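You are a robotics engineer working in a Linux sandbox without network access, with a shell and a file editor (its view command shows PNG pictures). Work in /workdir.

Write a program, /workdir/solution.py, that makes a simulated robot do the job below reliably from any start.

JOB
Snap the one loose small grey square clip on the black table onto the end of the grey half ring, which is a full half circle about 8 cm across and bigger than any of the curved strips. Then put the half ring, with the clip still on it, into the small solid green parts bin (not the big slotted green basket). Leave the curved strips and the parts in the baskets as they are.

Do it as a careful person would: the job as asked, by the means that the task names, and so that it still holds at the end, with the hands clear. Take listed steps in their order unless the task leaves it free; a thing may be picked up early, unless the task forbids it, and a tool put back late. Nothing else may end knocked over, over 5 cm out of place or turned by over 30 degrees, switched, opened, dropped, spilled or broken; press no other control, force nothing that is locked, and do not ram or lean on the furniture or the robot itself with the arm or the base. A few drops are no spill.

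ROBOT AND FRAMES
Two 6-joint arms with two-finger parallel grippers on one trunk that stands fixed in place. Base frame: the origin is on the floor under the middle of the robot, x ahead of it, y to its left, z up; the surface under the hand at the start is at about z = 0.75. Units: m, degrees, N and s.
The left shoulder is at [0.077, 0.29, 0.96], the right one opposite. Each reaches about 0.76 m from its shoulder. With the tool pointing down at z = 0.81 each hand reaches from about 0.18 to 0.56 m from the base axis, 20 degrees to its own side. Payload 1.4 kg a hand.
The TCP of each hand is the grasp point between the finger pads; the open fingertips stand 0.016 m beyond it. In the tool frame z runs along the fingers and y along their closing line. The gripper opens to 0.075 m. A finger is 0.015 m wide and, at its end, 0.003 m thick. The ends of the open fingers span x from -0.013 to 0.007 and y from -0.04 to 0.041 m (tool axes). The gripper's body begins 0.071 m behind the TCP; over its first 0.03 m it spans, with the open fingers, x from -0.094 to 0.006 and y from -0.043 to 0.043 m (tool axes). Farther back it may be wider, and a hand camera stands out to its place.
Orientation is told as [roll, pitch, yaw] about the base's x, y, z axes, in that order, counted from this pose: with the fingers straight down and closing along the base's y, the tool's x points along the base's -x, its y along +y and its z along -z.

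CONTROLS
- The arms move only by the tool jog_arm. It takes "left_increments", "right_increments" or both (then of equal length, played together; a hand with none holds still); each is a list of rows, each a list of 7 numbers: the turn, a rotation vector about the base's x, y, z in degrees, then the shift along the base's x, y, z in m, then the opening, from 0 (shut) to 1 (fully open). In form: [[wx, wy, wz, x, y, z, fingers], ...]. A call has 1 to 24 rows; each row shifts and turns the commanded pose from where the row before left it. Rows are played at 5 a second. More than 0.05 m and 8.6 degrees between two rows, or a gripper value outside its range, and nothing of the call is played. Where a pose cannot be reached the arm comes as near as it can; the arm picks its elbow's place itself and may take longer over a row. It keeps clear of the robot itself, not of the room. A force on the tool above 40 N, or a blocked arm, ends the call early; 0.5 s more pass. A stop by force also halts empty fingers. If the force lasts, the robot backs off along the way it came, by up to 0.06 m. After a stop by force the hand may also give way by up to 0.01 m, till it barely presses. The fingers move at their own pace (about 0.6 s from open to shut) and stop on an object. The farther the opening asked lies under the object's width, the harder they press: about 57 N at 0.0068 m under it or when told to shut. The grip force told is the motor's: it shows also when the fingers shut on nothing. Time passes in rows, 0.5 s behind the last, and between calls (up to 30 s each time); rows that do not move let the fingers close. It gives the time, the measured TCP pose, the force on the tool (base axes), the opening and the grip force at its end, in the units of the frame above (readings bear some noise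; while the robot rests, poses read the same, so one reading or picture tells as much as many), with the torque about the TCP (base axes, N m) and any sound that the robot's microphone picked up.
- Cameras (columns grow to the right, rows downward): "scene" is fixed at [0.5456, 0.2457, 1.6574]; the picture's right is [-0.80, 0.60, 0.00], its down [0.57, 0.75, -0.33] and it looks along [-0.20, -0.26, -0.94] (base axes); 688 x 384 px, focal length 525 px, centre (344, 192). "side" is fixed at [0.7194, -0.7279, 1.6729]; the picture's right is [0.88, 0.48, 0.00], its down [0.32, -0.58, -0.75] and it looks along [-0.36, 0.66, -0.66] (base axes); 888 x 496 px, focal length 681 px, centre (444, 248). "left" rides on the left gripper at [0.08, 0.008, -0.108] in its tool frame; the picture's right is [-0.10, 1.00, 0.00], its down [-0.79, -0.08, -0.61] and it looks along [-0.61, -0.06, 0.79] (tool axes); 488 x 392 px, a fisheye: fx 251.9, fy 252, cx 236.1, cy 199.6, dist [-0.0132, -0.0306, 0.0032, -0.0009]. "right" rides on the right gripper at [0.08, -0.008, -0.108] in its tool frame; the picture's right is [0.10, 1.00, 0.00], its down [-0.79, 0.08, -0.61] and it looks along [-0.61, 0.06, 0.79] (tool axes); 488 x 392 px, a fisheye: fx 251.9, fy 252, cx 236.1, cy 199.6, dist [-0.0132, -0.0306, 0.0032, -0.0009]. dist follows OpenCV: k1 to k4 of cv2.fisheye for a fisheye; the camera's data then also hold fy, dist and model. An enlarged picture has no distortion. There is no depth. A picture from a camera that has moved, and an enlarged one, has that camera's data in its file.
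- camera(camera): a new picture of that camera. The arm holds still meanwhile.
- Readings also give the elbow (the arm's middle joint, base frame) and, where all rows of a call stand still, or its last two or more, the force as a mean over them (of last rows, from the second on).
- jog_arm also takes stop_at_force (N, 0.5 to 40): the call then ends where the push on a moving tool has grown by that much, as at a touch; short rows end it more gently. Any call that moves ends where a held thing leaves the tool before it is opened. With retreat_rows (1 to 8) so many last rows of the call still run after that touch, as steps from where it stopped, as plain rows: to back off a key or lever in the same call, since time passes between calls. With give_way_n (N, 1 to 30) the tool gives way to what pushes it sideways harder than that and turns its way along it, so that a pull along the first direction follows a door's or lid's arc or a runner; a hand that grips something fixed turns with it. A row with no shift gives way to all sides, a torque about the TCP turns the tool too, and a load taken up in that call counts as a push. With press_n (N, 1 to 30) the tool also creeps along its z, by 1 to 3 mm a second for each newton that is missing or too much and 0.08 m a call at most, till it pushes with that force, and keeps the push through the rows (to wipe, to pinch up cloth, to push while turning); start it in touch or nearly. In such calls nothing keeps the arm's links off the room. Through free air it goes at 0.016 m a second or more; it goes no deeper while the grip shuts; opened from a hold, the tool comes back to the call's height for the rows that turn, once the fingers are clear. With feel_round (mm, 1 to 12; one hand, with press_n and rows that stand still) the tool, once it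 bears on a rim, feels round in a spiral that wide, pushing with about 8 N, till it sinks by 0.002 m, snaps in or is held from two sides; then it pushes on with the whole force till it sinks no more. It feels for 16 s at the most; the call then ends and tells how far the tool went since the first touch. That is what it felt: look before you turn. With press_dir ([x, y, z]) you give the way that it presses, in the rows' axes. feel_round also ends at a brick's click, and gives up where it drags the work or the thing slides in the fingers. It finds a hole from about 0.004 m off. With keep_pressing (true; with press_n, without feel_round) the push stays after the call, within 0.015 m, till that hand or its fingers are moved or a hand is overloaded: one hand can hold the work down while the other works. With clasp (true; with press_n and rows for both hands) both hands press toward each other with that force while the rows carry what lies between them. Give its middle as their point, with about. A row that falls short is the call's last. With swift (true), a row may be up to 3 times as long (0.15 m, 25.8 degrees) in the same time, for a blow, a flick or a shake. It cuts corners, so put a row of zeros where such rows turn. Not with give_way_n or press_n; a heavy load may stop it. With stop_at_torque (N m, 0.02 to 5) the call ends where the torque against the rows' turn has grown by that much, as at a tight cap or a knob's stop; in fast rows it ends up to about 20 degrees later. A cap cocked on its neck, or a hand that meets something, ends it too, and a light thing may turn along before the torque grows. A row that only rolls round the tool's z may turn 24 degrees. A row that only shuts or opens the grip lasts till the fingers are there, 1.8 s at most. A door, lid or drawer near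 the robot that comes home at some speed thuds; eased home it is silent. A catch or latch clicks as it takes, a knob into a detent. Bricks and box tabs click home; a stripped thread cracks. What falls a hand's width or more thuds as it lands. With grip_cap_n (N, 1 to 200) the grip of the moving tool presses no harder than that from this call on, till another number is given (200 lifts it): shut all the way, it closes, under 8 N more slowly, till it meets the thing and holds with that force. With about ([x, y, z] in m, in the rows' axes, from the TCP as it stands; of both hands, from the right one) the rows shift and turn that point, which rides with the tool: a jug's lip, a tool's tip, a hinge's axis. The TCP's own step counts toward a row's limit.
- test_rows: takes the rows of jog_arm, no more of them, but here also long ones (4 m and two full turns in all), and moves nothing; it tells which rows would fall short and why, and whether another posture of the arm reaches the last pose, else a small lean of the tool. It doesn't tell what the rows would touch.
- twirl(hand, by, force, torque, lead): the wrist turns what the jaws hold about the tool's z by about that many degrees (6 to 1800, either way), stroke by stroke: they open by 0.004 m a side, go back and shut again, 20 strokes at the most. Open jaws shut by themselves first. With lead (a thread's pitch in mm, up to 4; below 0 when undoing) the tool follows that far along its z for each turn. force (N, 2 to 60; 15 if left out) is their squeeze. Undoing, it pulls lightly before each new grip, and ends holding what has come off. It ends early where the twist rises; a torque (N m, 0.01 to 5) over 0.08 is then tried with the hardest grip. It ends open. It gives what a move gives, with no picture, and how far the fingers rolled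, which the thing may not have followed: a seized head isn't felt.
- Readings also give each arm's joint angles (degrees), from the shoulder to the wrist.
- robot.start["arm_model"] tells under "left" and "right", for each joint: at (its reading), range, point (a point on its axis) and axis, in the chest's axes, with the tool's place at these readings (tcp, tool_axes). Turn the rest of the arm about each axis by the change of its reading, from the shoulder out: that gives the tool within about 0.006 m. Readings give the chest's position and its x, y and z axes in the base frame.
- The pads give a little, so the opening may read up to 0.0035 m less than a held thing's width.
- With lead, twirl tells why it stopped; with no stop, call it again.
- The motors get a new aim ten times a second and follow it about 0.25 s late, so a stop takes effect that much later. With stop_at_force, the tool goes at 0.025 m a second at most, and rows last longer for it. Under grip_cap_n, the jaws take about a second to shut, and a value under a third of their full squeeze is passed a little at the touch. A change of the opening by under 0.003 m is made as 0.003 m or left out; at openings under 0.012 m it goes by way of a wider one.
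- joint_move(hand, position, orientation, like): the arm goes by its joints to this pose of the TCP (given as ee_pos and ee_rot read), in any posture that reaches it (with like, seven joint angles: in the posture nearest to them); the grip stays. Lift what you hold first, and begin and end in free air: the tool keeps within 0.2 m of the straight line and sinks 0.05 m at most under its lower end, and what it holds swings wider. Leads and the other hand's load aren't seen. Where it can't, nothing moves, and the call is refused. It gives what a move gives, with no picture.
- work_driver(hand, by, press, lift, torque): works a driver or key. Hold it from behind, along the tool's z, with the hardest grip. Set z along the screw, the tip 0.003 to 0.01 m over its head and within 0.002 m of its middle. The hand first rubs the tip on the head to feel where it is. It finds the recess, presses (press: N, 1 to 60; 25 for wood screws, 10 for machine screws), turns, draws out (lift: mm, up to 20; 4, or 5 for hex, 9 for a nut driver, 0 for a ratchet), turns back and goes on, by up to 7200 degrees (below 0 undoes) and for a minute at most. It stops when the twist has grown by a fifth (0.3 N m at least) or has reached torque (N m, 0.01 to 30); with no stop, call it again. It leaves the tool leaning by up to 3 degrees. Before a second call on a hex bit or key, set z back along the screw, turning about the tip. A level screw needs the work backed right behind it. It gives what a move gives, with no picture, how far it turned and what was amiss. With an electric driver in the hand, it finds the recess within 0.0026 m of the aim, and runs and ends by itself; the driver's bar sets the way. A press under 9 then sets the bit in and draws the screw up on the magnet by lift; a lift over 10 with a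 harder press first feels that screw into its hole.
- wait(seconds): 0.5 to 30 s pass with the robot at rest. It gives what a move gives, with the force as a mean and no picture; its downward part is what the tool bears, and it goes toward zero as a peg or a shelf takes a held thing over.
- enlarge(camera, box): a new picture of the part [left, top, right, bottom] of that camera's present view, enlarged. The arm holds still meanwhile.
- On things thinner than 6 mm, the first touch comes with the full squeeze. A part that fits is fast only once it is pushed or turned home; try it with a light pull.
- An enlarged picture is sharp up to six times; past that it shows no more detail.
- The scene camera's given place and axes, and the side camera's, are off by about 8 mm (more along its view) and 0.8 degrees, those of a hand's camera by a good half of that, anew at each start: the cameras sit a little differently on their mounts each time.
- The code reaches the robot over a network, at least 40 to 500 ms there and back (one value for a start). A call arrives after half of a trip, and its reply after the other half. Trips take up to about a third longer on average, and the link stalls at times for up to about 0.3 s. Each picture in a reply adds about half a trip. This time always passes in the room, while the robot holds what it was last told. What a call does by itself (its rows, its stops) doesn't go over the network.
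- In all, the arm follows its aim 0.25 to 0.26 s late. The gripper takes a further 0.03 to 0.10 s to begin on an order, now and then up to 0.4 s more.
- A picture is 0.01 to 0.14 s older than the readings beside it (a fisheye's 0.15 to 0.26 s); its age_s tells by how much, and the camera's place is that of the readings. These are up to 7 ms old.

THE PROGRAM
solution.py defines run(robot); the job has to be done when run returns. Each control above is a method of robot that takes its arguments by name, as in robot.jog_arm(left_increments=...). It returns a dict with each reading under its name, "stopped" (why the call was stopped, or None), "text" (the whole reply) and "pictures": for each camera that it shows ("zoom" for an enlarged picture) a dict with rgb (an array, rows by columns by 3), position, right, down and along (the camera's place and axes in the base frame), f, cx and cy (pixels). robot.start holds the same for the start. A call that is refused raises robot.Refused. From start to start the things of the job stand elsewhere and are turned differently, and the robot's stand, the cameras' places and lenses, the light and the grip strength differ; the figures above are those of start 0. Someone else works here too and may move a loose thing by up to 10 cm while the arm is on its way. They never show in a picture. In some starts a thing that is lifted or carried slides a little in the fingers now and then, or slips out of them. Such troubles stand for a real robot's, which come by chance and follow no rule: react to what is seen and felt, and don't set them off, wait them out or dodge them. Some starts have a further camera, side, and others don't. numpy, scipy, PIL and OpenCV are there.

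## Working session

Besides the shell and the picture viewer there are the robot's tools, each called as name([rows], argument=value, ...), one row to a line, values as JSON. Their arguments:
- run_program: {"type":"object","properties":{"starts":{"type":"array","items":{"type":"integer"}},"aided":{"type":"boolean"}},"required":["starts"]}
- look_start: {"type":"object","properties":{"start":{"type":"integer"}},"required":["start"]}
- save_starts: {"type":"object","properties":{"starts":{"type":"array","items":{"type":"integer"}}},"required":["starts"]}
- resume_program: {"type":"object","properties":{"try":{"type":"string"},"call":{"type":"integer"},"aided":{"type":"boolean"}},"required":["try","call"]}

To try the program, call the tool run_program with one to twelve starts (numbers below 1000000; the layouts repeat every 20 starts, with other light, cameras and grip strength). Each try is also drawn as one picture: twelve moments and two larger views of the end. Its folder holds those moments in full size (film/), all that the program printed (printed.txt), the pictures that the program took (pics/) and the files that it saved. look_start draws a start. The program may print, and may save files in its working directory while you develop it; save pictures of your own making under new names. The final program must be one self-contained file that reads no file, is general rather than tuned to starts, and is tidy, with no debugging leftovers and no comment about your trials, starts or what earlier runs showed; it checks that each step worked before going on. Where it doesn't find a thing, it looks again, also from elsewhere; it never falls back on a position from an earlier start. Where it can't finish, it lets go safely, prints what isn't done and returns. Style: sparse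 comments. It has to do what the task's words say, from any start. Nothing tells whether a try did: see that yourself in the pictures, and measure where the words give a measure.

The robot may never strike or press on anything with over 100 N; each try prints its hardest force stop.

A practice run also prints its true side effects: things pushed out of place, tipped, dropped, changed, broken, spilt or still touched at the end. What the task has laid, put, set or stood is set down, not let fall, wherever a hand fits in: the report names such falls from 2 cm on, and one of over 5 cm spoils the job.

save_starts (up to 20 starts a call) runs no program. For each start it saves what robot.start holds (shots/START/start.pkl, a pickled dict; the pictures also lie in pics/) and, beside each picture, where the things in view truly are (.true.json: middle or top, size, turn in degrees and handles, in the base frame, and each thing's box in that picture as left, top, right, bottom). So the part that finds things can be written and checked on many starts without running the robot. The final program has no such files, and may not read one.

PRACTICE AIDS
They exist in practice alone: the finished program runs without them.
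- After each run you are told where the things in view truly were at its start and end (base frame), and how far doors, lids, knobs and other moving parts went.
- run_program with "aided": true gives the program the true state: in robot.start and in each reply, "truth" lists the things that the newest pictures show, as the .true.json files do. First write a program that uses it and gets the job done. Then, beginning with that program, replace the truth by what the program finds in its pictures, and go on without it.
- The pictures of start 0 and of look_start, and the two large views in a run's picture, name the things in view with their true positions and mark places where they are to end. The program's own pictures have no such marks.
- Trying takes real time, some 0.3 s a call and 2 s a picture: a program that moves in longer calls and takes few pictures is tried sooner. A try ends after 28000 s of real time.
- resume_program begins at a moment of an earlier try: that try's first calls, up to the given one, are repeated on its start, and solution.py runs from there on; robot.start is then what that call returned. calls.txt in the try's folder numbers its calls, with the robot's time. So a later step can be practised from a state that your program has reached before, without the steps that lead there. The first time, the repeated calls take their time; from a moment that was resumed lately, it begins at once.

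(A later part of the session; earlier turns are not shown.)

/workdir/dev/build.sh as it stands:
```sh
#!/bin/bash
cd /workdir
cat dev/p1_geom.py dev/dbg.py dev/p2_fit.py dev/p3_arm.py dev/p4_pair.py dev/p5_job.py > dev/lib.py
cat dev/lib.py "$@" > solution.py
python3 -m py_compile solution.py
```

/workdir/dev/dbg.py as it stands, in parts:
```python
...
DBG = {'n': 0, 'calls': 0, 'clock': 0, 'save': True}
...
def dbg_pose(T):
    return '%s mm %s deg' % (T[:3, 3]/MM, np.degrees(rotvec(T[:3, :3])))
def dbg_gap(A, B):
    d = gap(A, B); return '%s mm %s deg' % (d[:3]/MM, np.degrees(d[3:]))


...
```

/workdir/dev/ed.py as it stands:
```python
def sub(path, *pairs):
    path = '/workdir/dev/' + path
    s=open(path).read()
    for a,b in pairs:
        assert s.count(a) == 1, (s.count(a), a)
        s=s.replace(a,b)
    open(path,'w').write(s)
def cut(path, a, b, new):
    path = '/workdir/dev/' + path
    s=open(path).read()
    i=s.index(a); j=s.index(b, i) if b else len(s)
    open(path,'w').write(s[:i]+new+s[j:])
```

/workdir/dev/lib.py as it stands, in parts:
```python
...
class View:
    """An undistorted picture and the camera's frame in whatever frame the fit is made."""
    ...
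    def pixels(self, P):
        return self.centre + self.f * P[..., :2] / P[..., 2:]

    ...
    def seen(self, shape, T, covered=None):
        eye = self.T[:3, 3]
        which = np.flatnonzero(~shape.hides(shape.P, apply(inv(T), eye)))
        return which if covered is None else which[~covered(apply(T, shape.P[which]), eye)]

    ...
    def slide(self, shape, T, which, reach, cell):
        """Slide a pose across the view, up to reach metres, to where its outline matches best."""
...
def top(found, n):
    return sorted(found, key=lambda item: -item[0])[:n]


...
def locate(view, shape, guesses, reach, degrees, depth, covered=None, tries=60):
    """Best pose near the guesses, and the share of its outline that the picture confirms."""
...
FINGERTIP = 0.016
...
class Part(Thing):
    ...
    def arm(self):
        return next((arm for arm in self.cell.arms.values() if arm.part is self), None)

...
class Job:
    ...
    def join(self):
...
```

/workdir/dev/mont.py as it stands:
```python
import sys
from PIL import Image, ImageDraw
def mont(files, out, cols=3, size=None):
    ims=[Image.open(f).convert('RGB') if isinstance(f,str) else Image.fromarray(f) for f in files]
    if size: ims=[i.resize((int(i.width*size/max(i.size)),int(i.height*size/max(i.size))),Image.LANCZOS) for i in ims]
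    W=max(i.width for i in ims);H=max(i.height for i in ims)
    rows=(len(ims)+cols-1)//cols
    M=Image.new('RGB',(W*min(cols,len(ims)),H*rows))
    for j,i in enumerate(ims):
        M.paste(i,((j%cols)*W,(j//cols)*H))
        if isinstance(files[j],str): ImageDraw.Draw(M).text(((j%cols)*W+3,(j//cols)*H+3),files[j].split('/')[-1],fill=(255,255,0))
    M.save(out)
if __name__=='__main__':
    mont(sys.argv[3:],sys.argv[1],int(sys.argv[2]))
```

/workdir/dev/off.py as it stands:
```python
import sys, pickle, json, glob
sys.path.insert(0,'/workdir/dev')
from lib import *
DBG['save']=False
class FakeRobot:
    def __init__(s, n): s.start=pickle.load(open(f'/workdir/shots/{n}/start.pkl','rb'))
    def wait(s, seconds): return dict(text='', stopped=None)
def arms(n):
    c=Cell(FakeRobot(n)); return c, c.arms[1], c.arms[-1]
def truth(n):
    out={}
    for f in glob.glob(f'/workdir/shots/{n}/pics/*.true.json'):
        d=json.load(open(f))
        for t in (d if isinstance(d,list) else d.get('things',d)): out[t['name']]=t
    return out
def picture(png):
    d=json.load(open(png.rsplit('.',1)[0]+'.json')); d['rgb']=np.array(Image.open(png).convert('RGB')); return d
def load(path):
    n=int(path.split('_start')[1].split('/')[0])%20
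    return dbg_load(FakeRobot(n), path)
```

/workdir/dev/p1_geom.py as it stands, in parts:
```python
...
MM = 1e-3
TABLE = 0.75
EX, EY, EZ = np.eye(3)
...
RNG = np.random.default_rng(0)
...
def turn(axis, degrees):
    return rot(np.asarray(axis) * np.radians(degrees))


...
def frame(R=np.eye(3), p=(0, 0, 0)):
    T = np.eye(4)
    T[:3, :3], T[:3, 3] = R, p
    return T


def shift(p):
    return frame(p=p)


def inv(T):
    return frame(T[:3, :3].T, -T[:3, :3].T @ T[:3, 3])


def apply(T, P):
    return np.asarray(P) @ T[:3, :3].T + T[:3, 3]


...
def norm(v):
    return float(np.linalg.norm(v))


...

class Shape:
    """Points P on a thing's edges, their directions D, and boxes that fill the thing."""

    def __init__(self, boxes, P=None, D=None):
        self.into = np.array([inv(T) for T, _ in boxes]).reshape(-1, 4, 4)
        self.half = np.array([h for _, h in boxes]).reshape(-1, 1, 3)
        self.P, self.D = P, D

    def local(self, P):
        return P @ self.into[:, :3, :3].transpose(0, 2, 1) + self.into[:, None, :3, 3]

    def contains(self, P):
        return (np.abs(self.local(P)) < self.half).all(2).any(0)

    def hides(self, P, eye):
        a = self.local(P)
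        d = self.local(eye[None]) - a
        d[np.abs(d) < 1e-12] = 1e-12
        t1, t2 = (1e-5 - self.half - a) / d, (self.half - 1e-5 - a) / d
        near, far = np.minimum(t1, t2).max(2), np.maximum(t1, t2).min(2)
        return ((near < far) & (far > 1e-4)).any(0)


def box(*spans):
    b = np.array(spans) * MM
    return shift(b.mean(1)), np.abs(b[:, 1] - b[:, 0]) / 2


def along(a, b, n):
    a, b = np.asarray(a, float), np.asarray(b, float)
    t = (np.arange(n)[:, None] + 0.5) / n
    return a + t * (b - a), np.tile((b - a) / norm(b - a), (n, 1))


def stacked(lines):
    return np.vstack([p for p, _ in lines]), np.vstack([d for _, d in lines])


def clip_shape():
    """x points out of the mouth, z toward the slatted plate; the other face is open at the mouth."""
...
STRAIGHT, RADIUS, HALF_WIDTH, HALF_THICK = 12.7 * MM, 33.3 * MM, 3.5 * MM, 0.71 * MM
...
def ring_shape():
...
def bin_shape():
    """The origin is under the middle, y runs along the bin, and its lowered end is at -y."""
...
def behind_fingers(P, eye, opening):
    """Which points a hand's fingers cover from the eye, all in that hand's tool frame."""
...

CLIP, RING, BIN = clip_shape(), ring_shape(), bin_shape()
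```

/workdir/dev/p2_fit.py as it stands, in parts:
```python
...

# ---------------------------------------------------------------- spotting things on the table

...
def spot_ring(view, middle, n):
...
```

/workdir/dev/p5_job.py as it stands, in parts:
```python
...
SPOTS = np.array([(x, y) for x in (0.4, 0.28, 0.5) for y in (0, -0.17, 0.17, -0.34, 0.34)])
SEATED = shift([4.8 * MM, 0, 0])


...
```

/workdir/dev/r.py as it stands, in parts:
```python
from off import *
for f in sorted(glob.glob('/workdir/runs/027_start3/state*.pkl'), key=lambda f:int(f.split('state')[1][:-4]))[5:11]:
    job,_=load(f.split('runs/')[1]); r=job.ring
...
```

View /tmp/m.png

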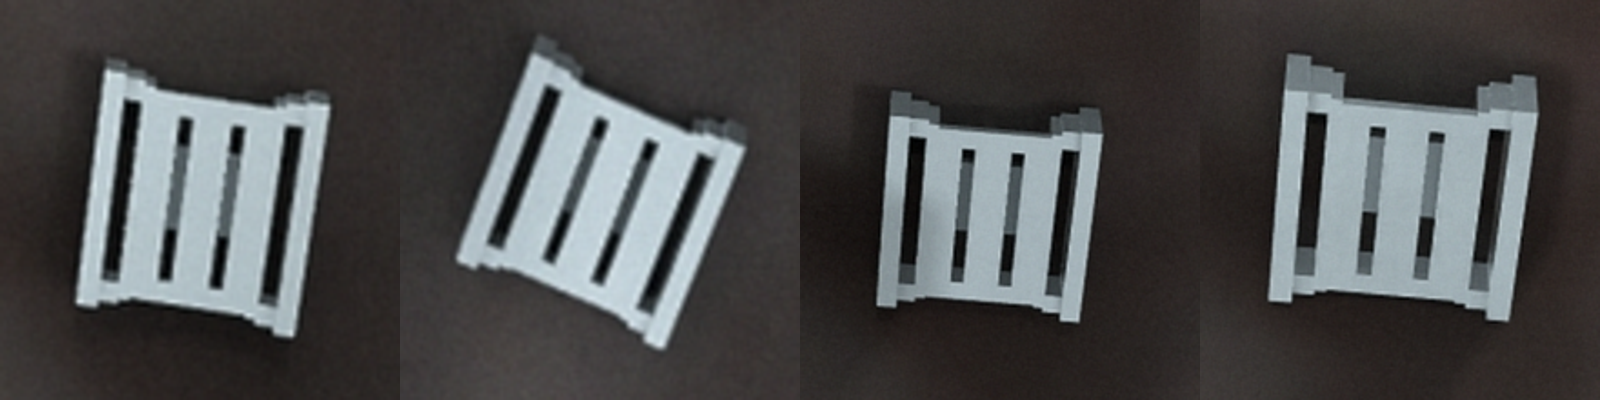

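```bash
cd /workdir && cat dev/ed.py && cat > dev/t10.py <<'E'
from off import *
import time
def pic_of(run, call):
    calls=[l.split() for l in open(f'/workdir/runs/{run}/calls.txt') if l[0].isdigit()]
    en=[int(c[0]) for c in calls if c[-1]=='enlarge']
    fs=sorted(glob.glob(f'/workdir/runs/{run}/pics/*_zoom.png'))
    return picture(fs[en.index(call)])
def shortlist(view, shape, guesses, reach, covered, n):
    few = RNG.permutation(view.seen(shape, guesses[0], covered))[:200]
    return [T for _, T in top([view.slide(shape, T, few, reach, 2) for T in guesses], n)]
def slid(T, ring):
    tip=shift(EZ*FINGERTIP); middle=shift([STRAIGHT,0,-RADIUS])
    return [T]+[tip@frame(turn(EY,a))@inv(tip)@T@middle@frame(turn(EY,b))@inv(middle) for a in range(-30,31,3) for b in (range(-24,25,4) if ring else [0])]
def overlap(T):
    P=apply(T,RING.P); P=P[(abs(P[:,0])<0.007)&(abs(P[:,1])<0.004)]
    return (FINGERTIP-P[:,2].mean()+HALF_WIDTH)/MM
if __name__=='__main__':
  for run,state,call in (('027_start3',77,83),('027_start3',77,50),('027_start7',None,81),('027_start1',None,None)):
    states=sorted(int(f.split('state')[1][:-4]) for f in glob.glob(f'/workdir/runs/{run}/state*.pkl'))
    state=state or states[2]
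    if call is None:
        call=[int(l[1:].split()[0]) for l in open(f'/workdir/runs/{run}/log.txt') if 'held ring' in l][1]
    job,pair=load(f'{run}/state{state}.pkl'); arm=job.ring.arm
    view=View(pic_of(run,call),arm.mount); cov=lambda P,e: behind_fingers(P,e,0.002)
    for k in range(3):
        t=time.time()
        g=shortlist(view,RING,slid(arm.holds,True),0.008,cov,5)
        s,T=locate(view,RING,[arm.holds]+g,0.003,3,0.002,cov,12)
        print(run,call,round(s,2),dbg_gap(arm.holds,T),'overlap %.1f -> %.1f'%(overlap(arm.holds),overlap(T)),round(time.time()-t,1))
E
cd dev && python3 t10.py
```

```text
def sub(path, *pairs):
    path = '/workdir/dev/' + path
    s=open(path).read()
    for a,b in pairs:
        assert s.count(a) == 1, (s.count(a), a)
        s=s.replace(a,b)
    open(path,'w').write(s)
def cut(path, a, b, new):
    path = '/workdir/dev/' + path
    s=open(path).read()
    i=s.index(a); j=s.index(b, i) if b else len(s)
    open(path,'w').write(s[:i]+new+s[j:])
027_start3 83 0.73 [-1.55  6.49 -2.57] mm [-7.16 -4.24 -3.75] deg overlap 7.8 -> 6.6 0.7
027_start3 83 0.72 [-1.98  5.72 -3.34] mm [-7.66 -5.15 -3.2 ] deg overlap 7.8 -> 7.1 0.7
027_start3 83 0.72 [-1.98  5.72 -3.34] mm [-7.66 -5.15 -3.2 ] deg overlap 7.8 -> 7.1 0.7
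027_start3 50 0.76 [-0.36  0.78  0.49] mm [ 0.78 -0.37 -0.62] deg overlap 7.8 -> 7.2 0.7
027_start3 50 0.74 [-0.01  0.01  0.01] mm [-0.   -0.    0.01] deg overlap 7.8 -> 7.8 0.6
027_start3 50 0.76 [-0.35  0.77  0.48] mm [ 0.76 -0.36 -0.6 ] deg overlap 7.8 -> 7.2 0.6
027_start7 81 0.63 [-1.63  8.31 -2.88] mm [-9.04 -4.75 -4.57] deg overlap 7.1 -> 5.6 0.7
027_start7 81 0.63 [-1.75  8.09 -3.1 ] mm [-9.19 -5.   -4.44] deg overlap 7.1 -> 5.6 0.7
027_start7 81 0.63 [-1.75  8.07 -3.12] mm [-9.21 -5.02 -4.44] deg overlap 7.1 -> 5.6 0.7
027_start1 103 0.75 [-0.51  2.43 -0.94] mm [-3.57 -1.35 -1.06] deg overlap 7.0 -> 6.7 0.7
027_start1 103 0.75 [-0.51  2.43 -0.94] mm [-3.57 -1.35 -1.06] deg overlap 7.0 -> 6.7 0.7
027_start1 103 0.75 [-0.51  2.43 -0.94] mm [-3.57 -1.35 -1.06] deg overlap 7.0 -> 6.7 0.7
```

```bash
cd /workdir && cat > dev/t11.py <<'E'
from t10 import *
def faces(shape, eye, rays):
    a = shape.local(eye[None]); d = rays @ shape.into[:, :3, :3].transpose(0, 2, 1)
    t1, t2 = (-shape.half - a) / d, (shape.half - a) / d
    low = np.minimum(t1, t2)
    near = np.where(low.max(2) < np.maximum(t1, t2).min(2), low.max(2), np.inf)
    first = near.argmin(0), np.arange(len(rays))
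    axis = low.argmax(2)[first]
    level = (eye[2] + rays[:, 2] * np.minimum(near[first], 9)) * np.sign(eye[2]) < 0
    return np.where(np.isinf(near[first]), 4, axis + (axis == 2) * level)
def mottle(view, T, middle):
    """How badly the clip's faces, each of one shade, explain the picture."""
    u, v = np.mgrid[-0.0115:0.0115:90j, -0.0115:0.0115:90j]
    P = apply(inv(view.T), middle) + np.stack([u, v, 0 * u], -1)
    colours = cv2.remap(view.smooth, (view.pixels(P) - 0.5).astype(np.float32), None, cv2.INTER_LINEAR).reshape(-1, 3)
    S = inv(T) @ view.T
    f = faces(CLIP, S[:3, 3], P.reshape(-1, 3) @ S[:3, :3].T)
    r=sum(np.sqrt(np.linalg.norm(colours[f == k] - np.median(colours[f == k], 0), axis=1)).sum() for k in set(f))
    return r/len(f), f.reshape(90,90), colours.reshape(90,90,3)
def variants(T): return [T] + [T @ frame(turn(axis, 180)) for axis in (EX, EY, EZ)]
def judge(pic, guess=None):
    view=View(pic)
    if guess is None:
        ray=view.T[:3,:3]@np.r_[(np.array(view.rgb.shape[1::-1])/2-view.centre)/view.f,1]
        guess=frame(turn(EZ,180),view.T[:3,3]+ray*(TABLE+0.002-view.T[2,3])/ray[2])
    turned=[guess@frame(turn(EZ,a)@turn(EX,b)) for a in range(0,180,15) for b in (0,180)]
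    T=locate(view,CLIP,turned,0.012,7,0.015,None,6)[1]
    out=[]
    for V in variants(T):
        s,V=locate(view,CLIP,[V],0.001,3,0.008,None,18)
        out.append((mottle(view,V,T[:3,3])[0],s,np.degrees(np.arctan2(V[1,0],V[0,0])),np.sign(V[2,2])))
    return sorted(out)
def show(o): return ' | '.join('%.2f e%.2f %4.0f %+d'%x for x in o)
if __name__=='__main__':
    for run in sorted(glob.glob('/workdir/runs/027_*')):
        run=os.path.basename(run)
        calls=[int(l[1:].split()[0]) for l in open(f'/workdir/runs/{run}/log.txt') if 'search clip' in l or 'sight clip' in l]
        for c in calls[:2]+([171] if run.endswith('3') else []):
            print(run,c,show(judge(pic_of(run,c))))
E
cd dev && time python3 t11.py
```

```text
027_start1 7 4.23 e0.86 -175 +1 | 4.26 e0.86    5 +1 | 4.40 e0.71    4 -1 | 4.41 e0.71 -175 -1
027_start1 40 3.41 e0.77 -174 +1 | 3.53 e0.75    6 +1 | 4.21 e0.57    6 -1 | 4.40 e0.56 -174 -1
027_start2 8 3.69 e0.81  179 +1 | 3.74 e0.80   -1 +1 | 4.18 e0.67   -3 -1 | 4.31 e0.67 -180 -1
027_start2 44 3.80 e0.86  179 +1 | 3.91 e0.83   -1 +1 | 4.47 e0.61   -1 -1 | 4.55 e0.61  179 -1
027_start3 7 3.80 e0.95  178 +1 | 3.84 e0.93   -2 +1 | 4.03 e0.79  177 -1 | 4.04 e0.80   -3 -1
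027_start3 57 3.44 e0.87  178 +1 | 3.55 e0.87   -2 +1 | 4.06 e0.67   -2 -1 | 4.09 e0.66  178 -1
027_start3 171 3.66 e0.88  151 +1 | 3.69 e0.88  -29 +1 | 4.00 e0.71  -29 -1 | 4.04 e0.74  150 -1
027_start5 8 3.94 e0.92 -179 +1 | 4.04 e0.90    0 +1 | 4.16 e0.76 -180 -1 | 4.18 e0.78    0 -1
027_start5 45 3.82 e0.78 -179 +1 | 3.91 e0.79    1 +1 | 4.45 e0.56    1 -1 | 4.61 e0.58 -179 -1
027_start6 8 3.67 e0.94  175 +1 | 3.72 e0.92   -5 +1 | 3.93 e0.76  175 -1 | 3.96 e0.76   -5 -1
027_start6 49 3.26 e0.88  175 +1 | 3.40 e0.86   -5 +1 | 3.93 e0.63   -5 -1 | 4.00 e0.63  176 -1
027_start7 7 3.58 e0.79  179 +1 | 3.66 e0.78   -1 +1 | 4.03 e0.66   -0 -1 | 4.20 e0.67  179 -1
027_start7 47 3.15 e0.87  179 +1 | 3.27 e0.85   -1 +1 | 3.70 e0.64   -1 -1 | 3.82 e0.62  180 -1
real	0m32.345s
user	0m32.224s
sys	0m0.220s
```

```bash
cd /workdir && grep -h confirm runs/027_*/log.txt runs/026_*/log.txt | cut -c1-200; ls runs/027_start7 | grep -E "c13[04]"; python3 - <<'E'
import sys,glob; sys.path.insert(0,'/workdir/dev')
from mont import mont
r='/workdir/runs/'
fs=glob.glob(r+'027_start7/f*c130*')+glob.glob(r+'027_start7/f*c134*')+[sorted(glob.glob(r+f'027_start{n}/f*_ring.jpg'))[-1] for n in (1,2,5,6)]
mont(fs, '/tmp/m.png', 3, 480)
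E
```

```text
[201 226] confirm 0.564 [ 5.11 -3.46 -2.17] mm [-1.1  -1.87  0.1 ] deg [ 25.76 -36.47   8.12] mm [  -8.33 -118.36  127.54] deg
[141 156] confirm 0.493 [ 5.03 -2.99 -1.92] mm [-1.15 -2.17  0.29] deg [-30.93   8.78  11.94] mm [-86.57 -19.18  22.56] deg
[138 144] confirm 0.601 [ 7.54 -3.59 -1.89] mm [-0.44  2.23  0.37] deg [-26.5   35.18  11.62] mm [-85.72   5.99  -2.27] deg
[149 159] confirm 0.522 [ 6.26 -0.89 -0.61] mm [-0.68  0.86 -0.85] deg [-25.89  31.67  11.9 ] mm [-85.13   9.95  -8.68] deg
f036_c130_ring.jpg
f037_c134_ring.jpggrep: runs/026_*/log.txt: No such file or directory
```

View /tmp/m.png

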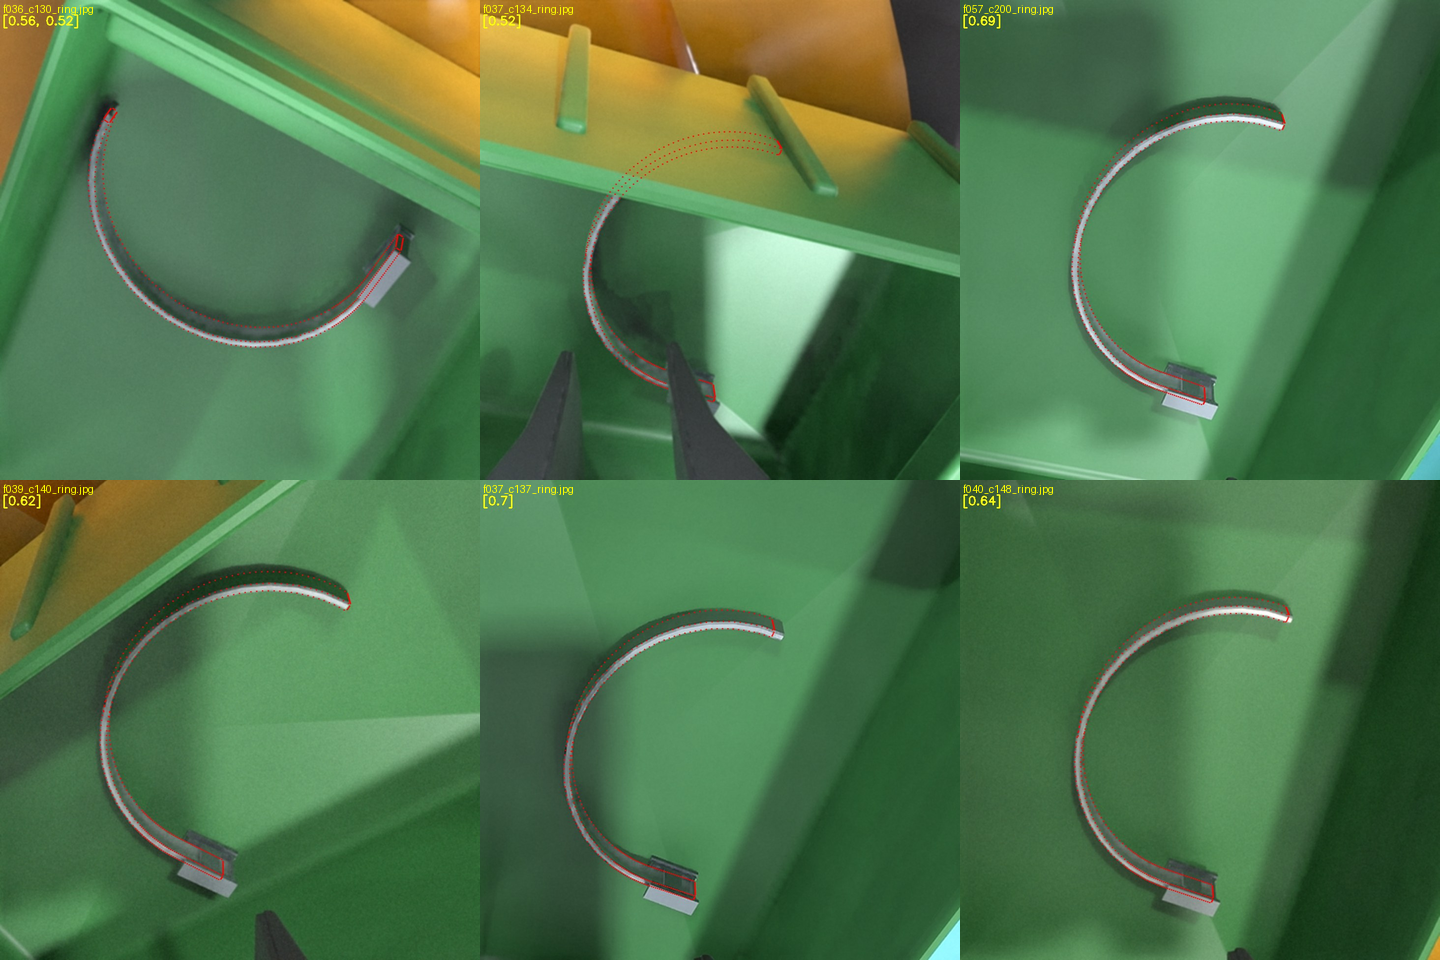

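```bash
cd /workdir && for n in 1 2 5 6 7; do grep pair runs/027_start$n/log.txt | tail -1; done; grep -E "held|search|placing|sight bin" runs/027_start1/log.txt | cut -c1-130; python3 - <<'E'
import sys,glob; sys.path.insert(0,'/workdir/dev')
from mont import mont
r='/workdir/runs/'
fs=sorted(glob.glob(r+'027_start7/f*_wide.jpg'))[:4]+sorted(glob.glob(r+'027_start5/f*_wide.jpg'))[:2]
mont(fs, '/tmp/m.png', 3, 400)
E
```

```text
[172 193] pair [0.65 0.82 0.73 0.76] X [-5.25 -0.12  0.06] mm [-0.02  0.63 -0.4 ] deg
[112 123] pair [0.69 0.82 0.53 0.78] X [-5.05 -0.14  0.26] mm [-0.16  1.76 -0.29] deg
[105 110] pair [0.68 0.83 0.59 0.77] X [-5.16 -0.23  0.04] mm [-0.48  0.74  0.01] deg
[122 129] pair [0.6  0.7  0.63 0.72] X [-4.72 -0.01  0.54] mm [ 0.55  2.6  -0.9 ] deg
[109 125] pair [0.65 0.85 0.58 0.64] X [-5.36 -0.14  0.13] mm [-0.19  0.7  -0.14] deg
[7 8] search clip 0.893 0.861 [ 380.02 -116.59  750.32] mm [ 12.27 -11.28   5.8 ] deg
[14 22] search ring 0.939 0.934 [366.35  -6.18 756.71] mm [-67.54 -71.25  73.8 ] deg
[33 44] held ring 0.793 [ 1.06 -0.51  1.75] mm [-0.24  1.26  0.78] deg
[55 70] held clip 0.684 [-3.44 -0.11  0.76] mm [0.05 0.49 0.23] deg
[57 72] held clip 0.68 [ 0.12 -0.03 -0.24] mm [-0.08  0.01 -0.06] deg
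[71 92] search clip 0.864 0.757 [338.87   2.81 756.81] mm [ -2.66  -2.41 135.11] deg
[94 117] held clip 0.695 [0.81 0.13 0.26] mm [ 0.62  0.42 -0.16] deg
[102 130] held clip 0.585 [-0.24 -0.03 -0.38] mm [-0.95 -0.11  0.48] deg
[103 130] held ring 0.748 [-0.51  2.43 -0.94] mm [-3.58 -1.35 -1.06] deg
[181 206] search bin 0.909 0.796 [483.81 307.67 750.14] mm [ -0.48   0.62 113.9 ] deg
[182 206] held ring 0.706 [-0.08  0.18 -0.07] mm [-0.09 -0.11 -0.09] deg
[182 206] placing 15.665 [494.07 301.91 777.77] mm [ -3.11 -14.58  39.41] deg
[185 211] sight bin 0.718 [ 0.48 -8.77 -0.41] mm [-0.92 -0.67 -0.29] deg
[188 213] sight bin 0.713 [1.22 1.02 0.54] mm [ 0.82 -1.79  0.15] deg
[193 217] sight bin 0.75 [-1.64  0.58  0.88] mm [-0.14  0.32 -0.04] deg
[194 217] held ring 0.501 [-0.2  -3.19 -2.46] mm [-1.48 -3.41 -1.67] deg
```

View /tmp/m.png

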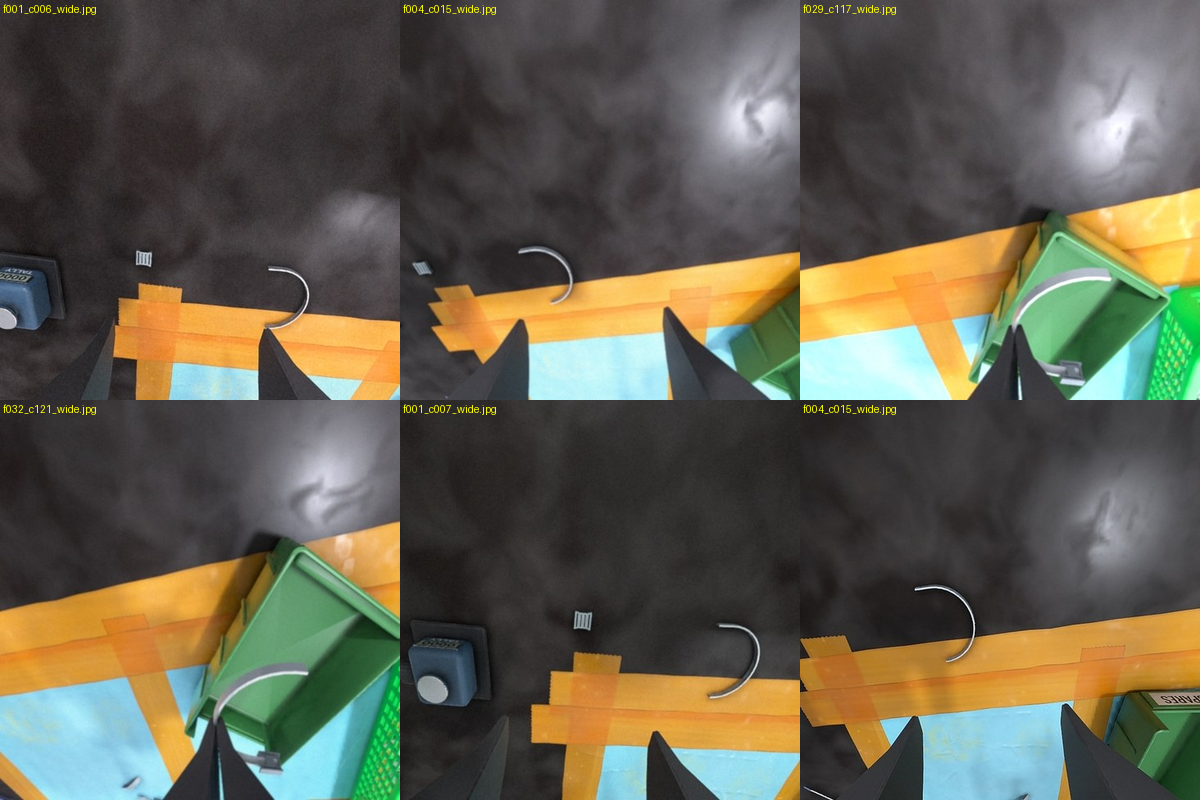

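```bash
cd /workdir && cat > dev/t12.py <<'E'
from off import *
import time
for n in range(20):
    st=pickle.load(open(f'/workdir/shots/{n}/start.pkl','rb')); tr=truth(n)
    v=View(st['pictures']['scene']); mid=np.array([0.4,0.0]); out=[]
    t=time.time()
    for name,f in (('grey clip',spot_clip),('half ring',spot_ring),('green spare bin',spot_bin)):
        r=f(v,mid,330)
        c=np.array(tr[name]['centre'][:2]) if name in tr else np.array([9,9])
        out.append(' '.join('%.2f/%3.0f'%(s,norm(apply(g[0],(RING if name=='half ring' else CLIP).P.mean(0))[:2]-c)/MM) for s,g in r))
    print(n,list(st['pictures']).count('side'),' | '.join(out),'%.1f'%(time.time()-t))
E
cd dev && python3 t12.py
```

```text
0 1 0.86/411 0.81/  3 0.60/331 | 0.85/  7 0.60/151 | 1.19/  7 0.59/ 85 2.8
1 1 0.88/  7 0.63/327 0.61/147 | 0.85/  7 0.66/156 | 0.48/ 48 0.25/ 31 2.7
2 1 0.92/  9 0.80/312 0.59/305 | 0.85/ 11 0.55/156 | 1.18/  5 0.55/ 83 2.7
3 1 0.92/ 19 0.69/467 0.60/424 | 0.86/ 15 0.61/176 | 1.10/ 20 0.65/ 64 2.7
4 1 0.84/ 23 0.68/324 0.59/350 | 0.79/ 17 0.72/173 | 1.18/ 24 0.58/ 83 2.6
5 1 0.94/ 11 0.61/343 0.44/373 | 0.85/  9 0.57/346 | 1.18/  7 0.56/ 80 2.6
6 1 0.91/ 23 0.62/311 0.48/122 | 0.77/ 30 0.69/313 | 1.07/ 20 0.49/ 95 2.7
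7 1 0.88/  9 0.68/303 0.58/433 | 0.83/ 17 0.71/153 | 1.08/  8 0.50/ 86 2.7
8 1 0.93/ 29 0.80/126 0.69/450 | 0.91/ 38 0.65/309 | 1.17/ 19 0.54/ 81 2.8
9 1 0.89/ 14 0.66/143 0.61/338 | 0.78/ 10 0.63/159 | 1.13/  8 0.54/ 71 2.8
10 1 0.88/ 20 0.60/488 0.58/334 | 0.67/ 21 0.58/142 | 1.00/  9 0.47/ 80 2.9
11 1 0.92/ 17 0.66/476 0.65/433 | 0.83/  6 0.56/167 | 1.17/ 17 0.58/ 63 2.8
12 1 0.87/ 13 0.51/129 0.42/295 | 0.92/  8 0.67/162 | 0.96/ 20 0.49/ 65 2.8
13 1 0.76/ 32 0.73/491 0.60/336 | 0.71/141 0.67/184 | 1.00/ 18 0.45/ 96 2.9
14 1 0.85/  9 0.63/300 0.49/497 | 0.88/ 16 0.55/142 | 1.18/  9 0.56/ 70 2.8
15 1 0.89/ 14 0.63/345 0.57/150 | 0.83/ 12 0.56/345 | 1.09/ 16 0.49/ 95 2.7
16 1 0.89/  5 0.61/330 0.52/459 | 0.76/151 0.72/ 11 | 0.99/ 10 0.48/ 86 2.7
17 1 0.90/ 14 0.58/319 0.49/410 | 0.77/ 20 0.70/136 | 1.16/ 16 0.53/ 90 2.7
18 1 0.87/ 18 0.66/241 0.61/131 | 0.69/ 24 0.59/138 | 1.10/ 14 0.54/ 84 2.7
19 1 0.89/ 16 0.61/325 0.53/134 | 0.68/135 0.60/235 | 1.15/ 18 0.57/ 67 2.8
```

View /workdir/shots/1/pics/000_side.png

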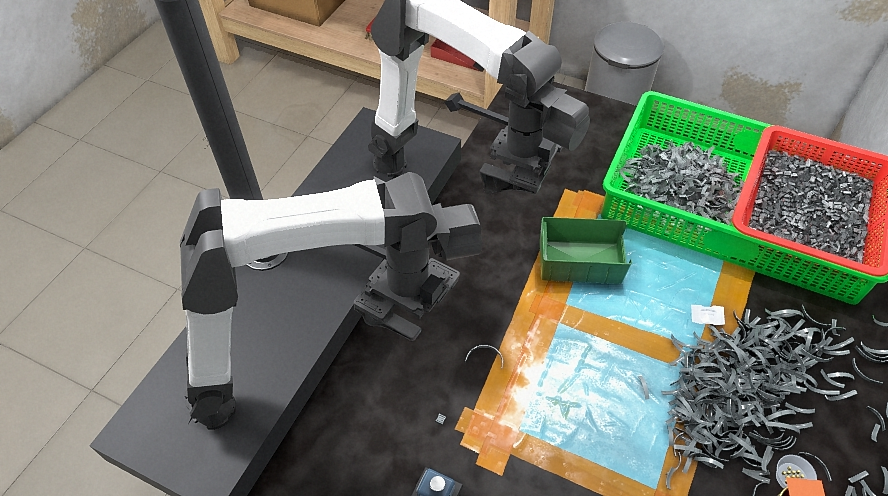

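```bash
cd /workdir && python3 - <<'E'
import sys; sys.path.insert(0,'dev')
from ed import *
cut('p1_geom.py','class Shape:','def box(','''class Shape:
    """Points P on a thing's edges, their directions D, and boxes that fill the thing."""

    def __init__(self, boxes, P=None, D=None):
        self.boxes, self.P, self.D = boxes, P, D
        self.into = np.array([inv(T) for T, _ in boxes]).reshape(-1, 4, 4)
        self.half = np.array([h for _, h in boxes]).reshape(-1, 1, 3)

    def local(self, P):
        return P @ self.into[:, :3, :3].transpose(0, 2, 1) + self.into[:, None, :3, 3]

    def contains(self, P):
        return (np.abs(self.local(P)) < self.half).all(2).any(0)

    def crossings(self, A, B):
        """Where the lines from A to B enter each box's three slabs, and where they leave the box."""
        a = self.local(A)
        d = self.local(B) - a
        d[np.abs(d) < 1e-12] = 1e-12
        t1, t2 = (1e-5 - self.half - a) / d, (self.half - 1e-5 - a) / d
        return np.minimum(t1, t2), np.maximum(t1, t2).min(2)

    def hides(self, P, eye):
        enter, leave = self.crossings(P, eye[None])
        return ((enter.max(2) < leave) & (leave > 1e-4)).any(0)

    def faces(self, P, eye):
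        """The kind of face that the eye sees toward each point: by its axis, near or far; -1 for none."""
        enter, leave = self.crossings(eye[None], P)
        depth = np.where(enter.max(2) < leave, enter.max(2), 9)
        rays = np.arange(len(P))
        depth, axis = depth.min(0), enter.argmax(2)[depth.argmin(0), rays]
        far = (eye + (P - eye) * depth[:, None])[rays, axis] * eye[axis] < 0
        return np.where(depth < 9, 2 * axis + far, -1)


''')
sub('p1_geom.py',('''CLIP, RING, BIN = clip_shape(), ring_shape(), bin_shape()
''','''CLIP, RING, BIN = clip_shape(), ring_shape(), bin_shape()
SEATED = shift([5.2 * MM, 0, 0])
JOINED = Shape(RING.boxes + [(SEATED @ T, half) for T, half in CLIP.boxes],
               np.vstack([RING.P, apply(SEATED, CLIP.P[::3])]), np.vstack([RING.D, CLIP.D[::3]]))
'''))
sub('p2_fit.py',('''# ---------------------------------------------------------------- spotting''','''def shortlist(view, shape, guesses, reach, covered):
    few = RNG.permutation(view.seen(shape, guesses[0], covered))[:200]
    return [T for _, T in top([view.slide(shape, T, few, reach, 2) for T in guesses], 5)]


def contrast(view, middle, one, other):
    """How much better (up to 1) one shape and pose than another explains the shades where the two differ."""
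    u, v = np.mgrid[-1:1:90j, -1:1:90j] * 0.0115
    P = apply(inv(view.T), middle) + np.stack([u, v, 0 * u], -1)
    shades = cv2.remap(view.smooth, (view.pixels(P) - 0.5).astype(np.float32), None, cv2.INTER_LINEAR).reshape(-1, 3)
    P = apply(view.T, P.reshape(-1, 3))
    kinds = [shape.faces(apply(inv(T), P), apply(inv(T), view.T[:3, 3])) for shape, T in (one, other)]
    differ, errors = kinds[0] != kinds[1], []
    for kind in kinds:
        typical = np.array([np.median(shades[kind == k], 0) if k in kind else np.zeros(3) for k in range(-1, 6)])
        errors.append(np.linalg.norm(shades - typical[kind + 1], axis=1)[differ].sum())
    return (errors[1] - errors[0]) / (sum(errors) + 2000)


# ---------------------------------------------------------------- spotting'''))
sub('p5_job.py',('SEATED = shift([4.8 * MM, 0, 0])\n',''))
E
dev/build.sh; cat > dev/t11.py <<'E'
from t10 import *
def middle_of(view,h=0.002):
    ray=view.T[:3,:3]@np.r_[(np.array(view.rgb.shape[1::-1])/2-view.centre)/view.f,1]
    return view.T[:3,3]+ray*(TABLE+h-view.T[2,3])/ray[2]
def judge(pic):
    view=View(pic); guess=frame(turn(EZ,180),middle_of(view))
    turned=[guess@frame(turn(EZ,a)@turn(EX,b)) for a in range(0,180,15) for b in (0,180)]
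    T=locate(view,CLIP,turned,0.012,7,0.015,None,6)[1]
    r=top([locate(view,CLIP,[V],0.001,3,0.008,None,18) for V in (T,T@frame(turn(EX,180)))],2)
    T=r[0][1]
    c=contrast(view,T[:3,3],(CLIP,T),(CLIP,T@frame(turn(EZ,180))))
    f=contrast(view,T[:3,3],(CLIP,T),(CLIP,r[1][1]))
    if c<0: T=T@frame(turn(EZ,180))
    e=apply(inv(T),view.T[:3,3])
    return 'edge %.2f/%.2f face %+d (%.2f) yaw %4.0f by %.2f  eye %s'%(r[0][0],r[1][0],np.sign(T[2,2]),f,np.degrees(np.arctan2(T[1,0],T[0,0])),abs(c),e/MM)
if __name__=='__main__':
    for run in sorted(glob.glob('/workdir/runs/027_*')):
        run=os.path.basename(run)
        calls=[int(l[1:].split()[0]) for l in open(f'/workdir/runs/{run}/log.txt') if 'search clip' in l or 'sight clip' in l]
        for c in calls[:2]+([171] if run.endswith('3') else []):
            print(run,c,judge(pic_of(run,c)))
    for run,c in (('027_start7',130),('027_start1',200),('027_start2',140),('027_start5',137),('027_start6',148),('027_start3',154),('027_start3',14),('027_start5',16)):
        view=View(pic_of(run,c)); g=spot_ring(view,middle_of(view)[:2],80)[0]
        s,T=locate(view,JOINED,g[1],0.015,7,0.02,None,40); s2,T2=locate(view,RING,g[1],0.015,7,0.02,None,40)
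        print(run,c,'%.2f joined %.2f ring %.2f contrast %.2f'%(g[0],s,s2,contrast(view,(T@SEATED)[:3,3],(JOINED,T),(RING,T))))
E
cd dev; python3 t11.py
```

```text
027_start1 7 edge 0.86/0.71 face +1 (0.29) yaw -175 by 0.01  eye [ 12.38  -3.71 291.22]
027_start1 40 edge 0.77/0.56 face +1 (0.66) yaw -174 by 0.39  eye [ 95.84  39.44 141.91]
027_start2 8 edge 0.80/0.68 face +1 (0.38) yaw  179 by 0.23  eye [105.93  66.04 274.22]
027_start2 44 edge 0.86/0.61 face +1 (0.64) yaw  179 by 0.50  eye [ 80.09  10.81 160.32]
027_start3 7 edge 0.95/0.79 face +1 (0.36) yaw  178 by 0.26  eye [ 48.48   0.71 274.93]
027_start3 57 edge 0.88/0.66 face +1 (0.64) yaw  178 by 0.50  eye [ 70.03   7.22 157.21]
027_start3 171 edge 0.88/0.72 face +1 (0.48) yaw  151 by 0.22  eye [ 78.35   8.91 277.19]
027_start5 8 edge 0.92/0.76 face +1 (0.34) yaw -179 by 0.30  eye [ 52.3   -0.34 283.33]
027_start5 45 edge 0.78/0.58 face +1 (0.53) yaw -179 by 0.47  eye [ 75.76  15.98 168.86]
027_start6 8 edge 0.93/0.76 face +1 (0.36) yaw  175 by 0.33  eye [ 59.25   0.84 266.91]
027_start6 49 edge 0.88/0.63 face +1 (0.68) yaw  175 by 0.51  eye [ 86.44   9.18 156.76]
027_start7 7 edge 0.79/0.68 face +1 (0.49) yaw  179 by 0.36  eye [112.72 -28.23 280.67]
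027_start7 47 edge 0.87/0.64 face +1 (0.64) yaw  179 by 0.50  eye [ 87.97  -4.21 162.25]
027_start7 130 0.93 joined 0.52 ring 0.54 contrast 0.21
027_start1 200 0.94 joined 0.71 ring 0.69 contrast 0.68
027_start2 140 0.82 joined 0.62 ring 0.61 contrast 0.61
027_start5 137 0.78 joined 0.71 ring 0.64 contrast 0.70
027_start6 148 0.90 joined 0.68 ring 0.66 contrast 0.62
027_start3 154 0.96 joined 0.70 ring 0.91 contrast -0.38
027_start3 14 0.96 joined 0.65 ring 0.92 contrast 0.05
027_start5 16 0.96 joined 0.69 ring 0.92 contrast -0.38
```

```bash
cd /workdir/dev && cat > t13.py <<'E'
from t11 import *
from mont import mont
view=View(pic_of('027_start7',130)); g=spot_ring(view,middle_of(view)[:2],80)[0]
ims=[]
for deg,tries in ((7,40),(12,120),(20,300)):
    s,T=locate(view,JOINED,g[1],0.015,deg,0.02,None,tries); print(s,dbg_pose(T),T[:3,1],contrast(view,(T@SEATED)[:3,3],(JOINED,T),(RING,T))); ims.append(DBG['last'])
mont([ims[0],ims[2]],'/tmp/m.png',2,640)
E
python3 t13.py
```

```text
0.592194164202127 [509.52 270.49 759.78] mm [-81.67  36.18 -29.15] deg [-0.05  0.09 -0.99] 0.6966958275569903
0.5866260471908313 [509.5  270.49 759.87] mm [-81.6   36.17 -29.22] deg [-0.05  0.09 -0.99] 0.6951158400321426
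0.5868929090871334 [509.59 270.47 759.71] mm [-81.7   36.25 -29.29] deg [-0.05  0.09 -0.99] 0.6971693505105516
```

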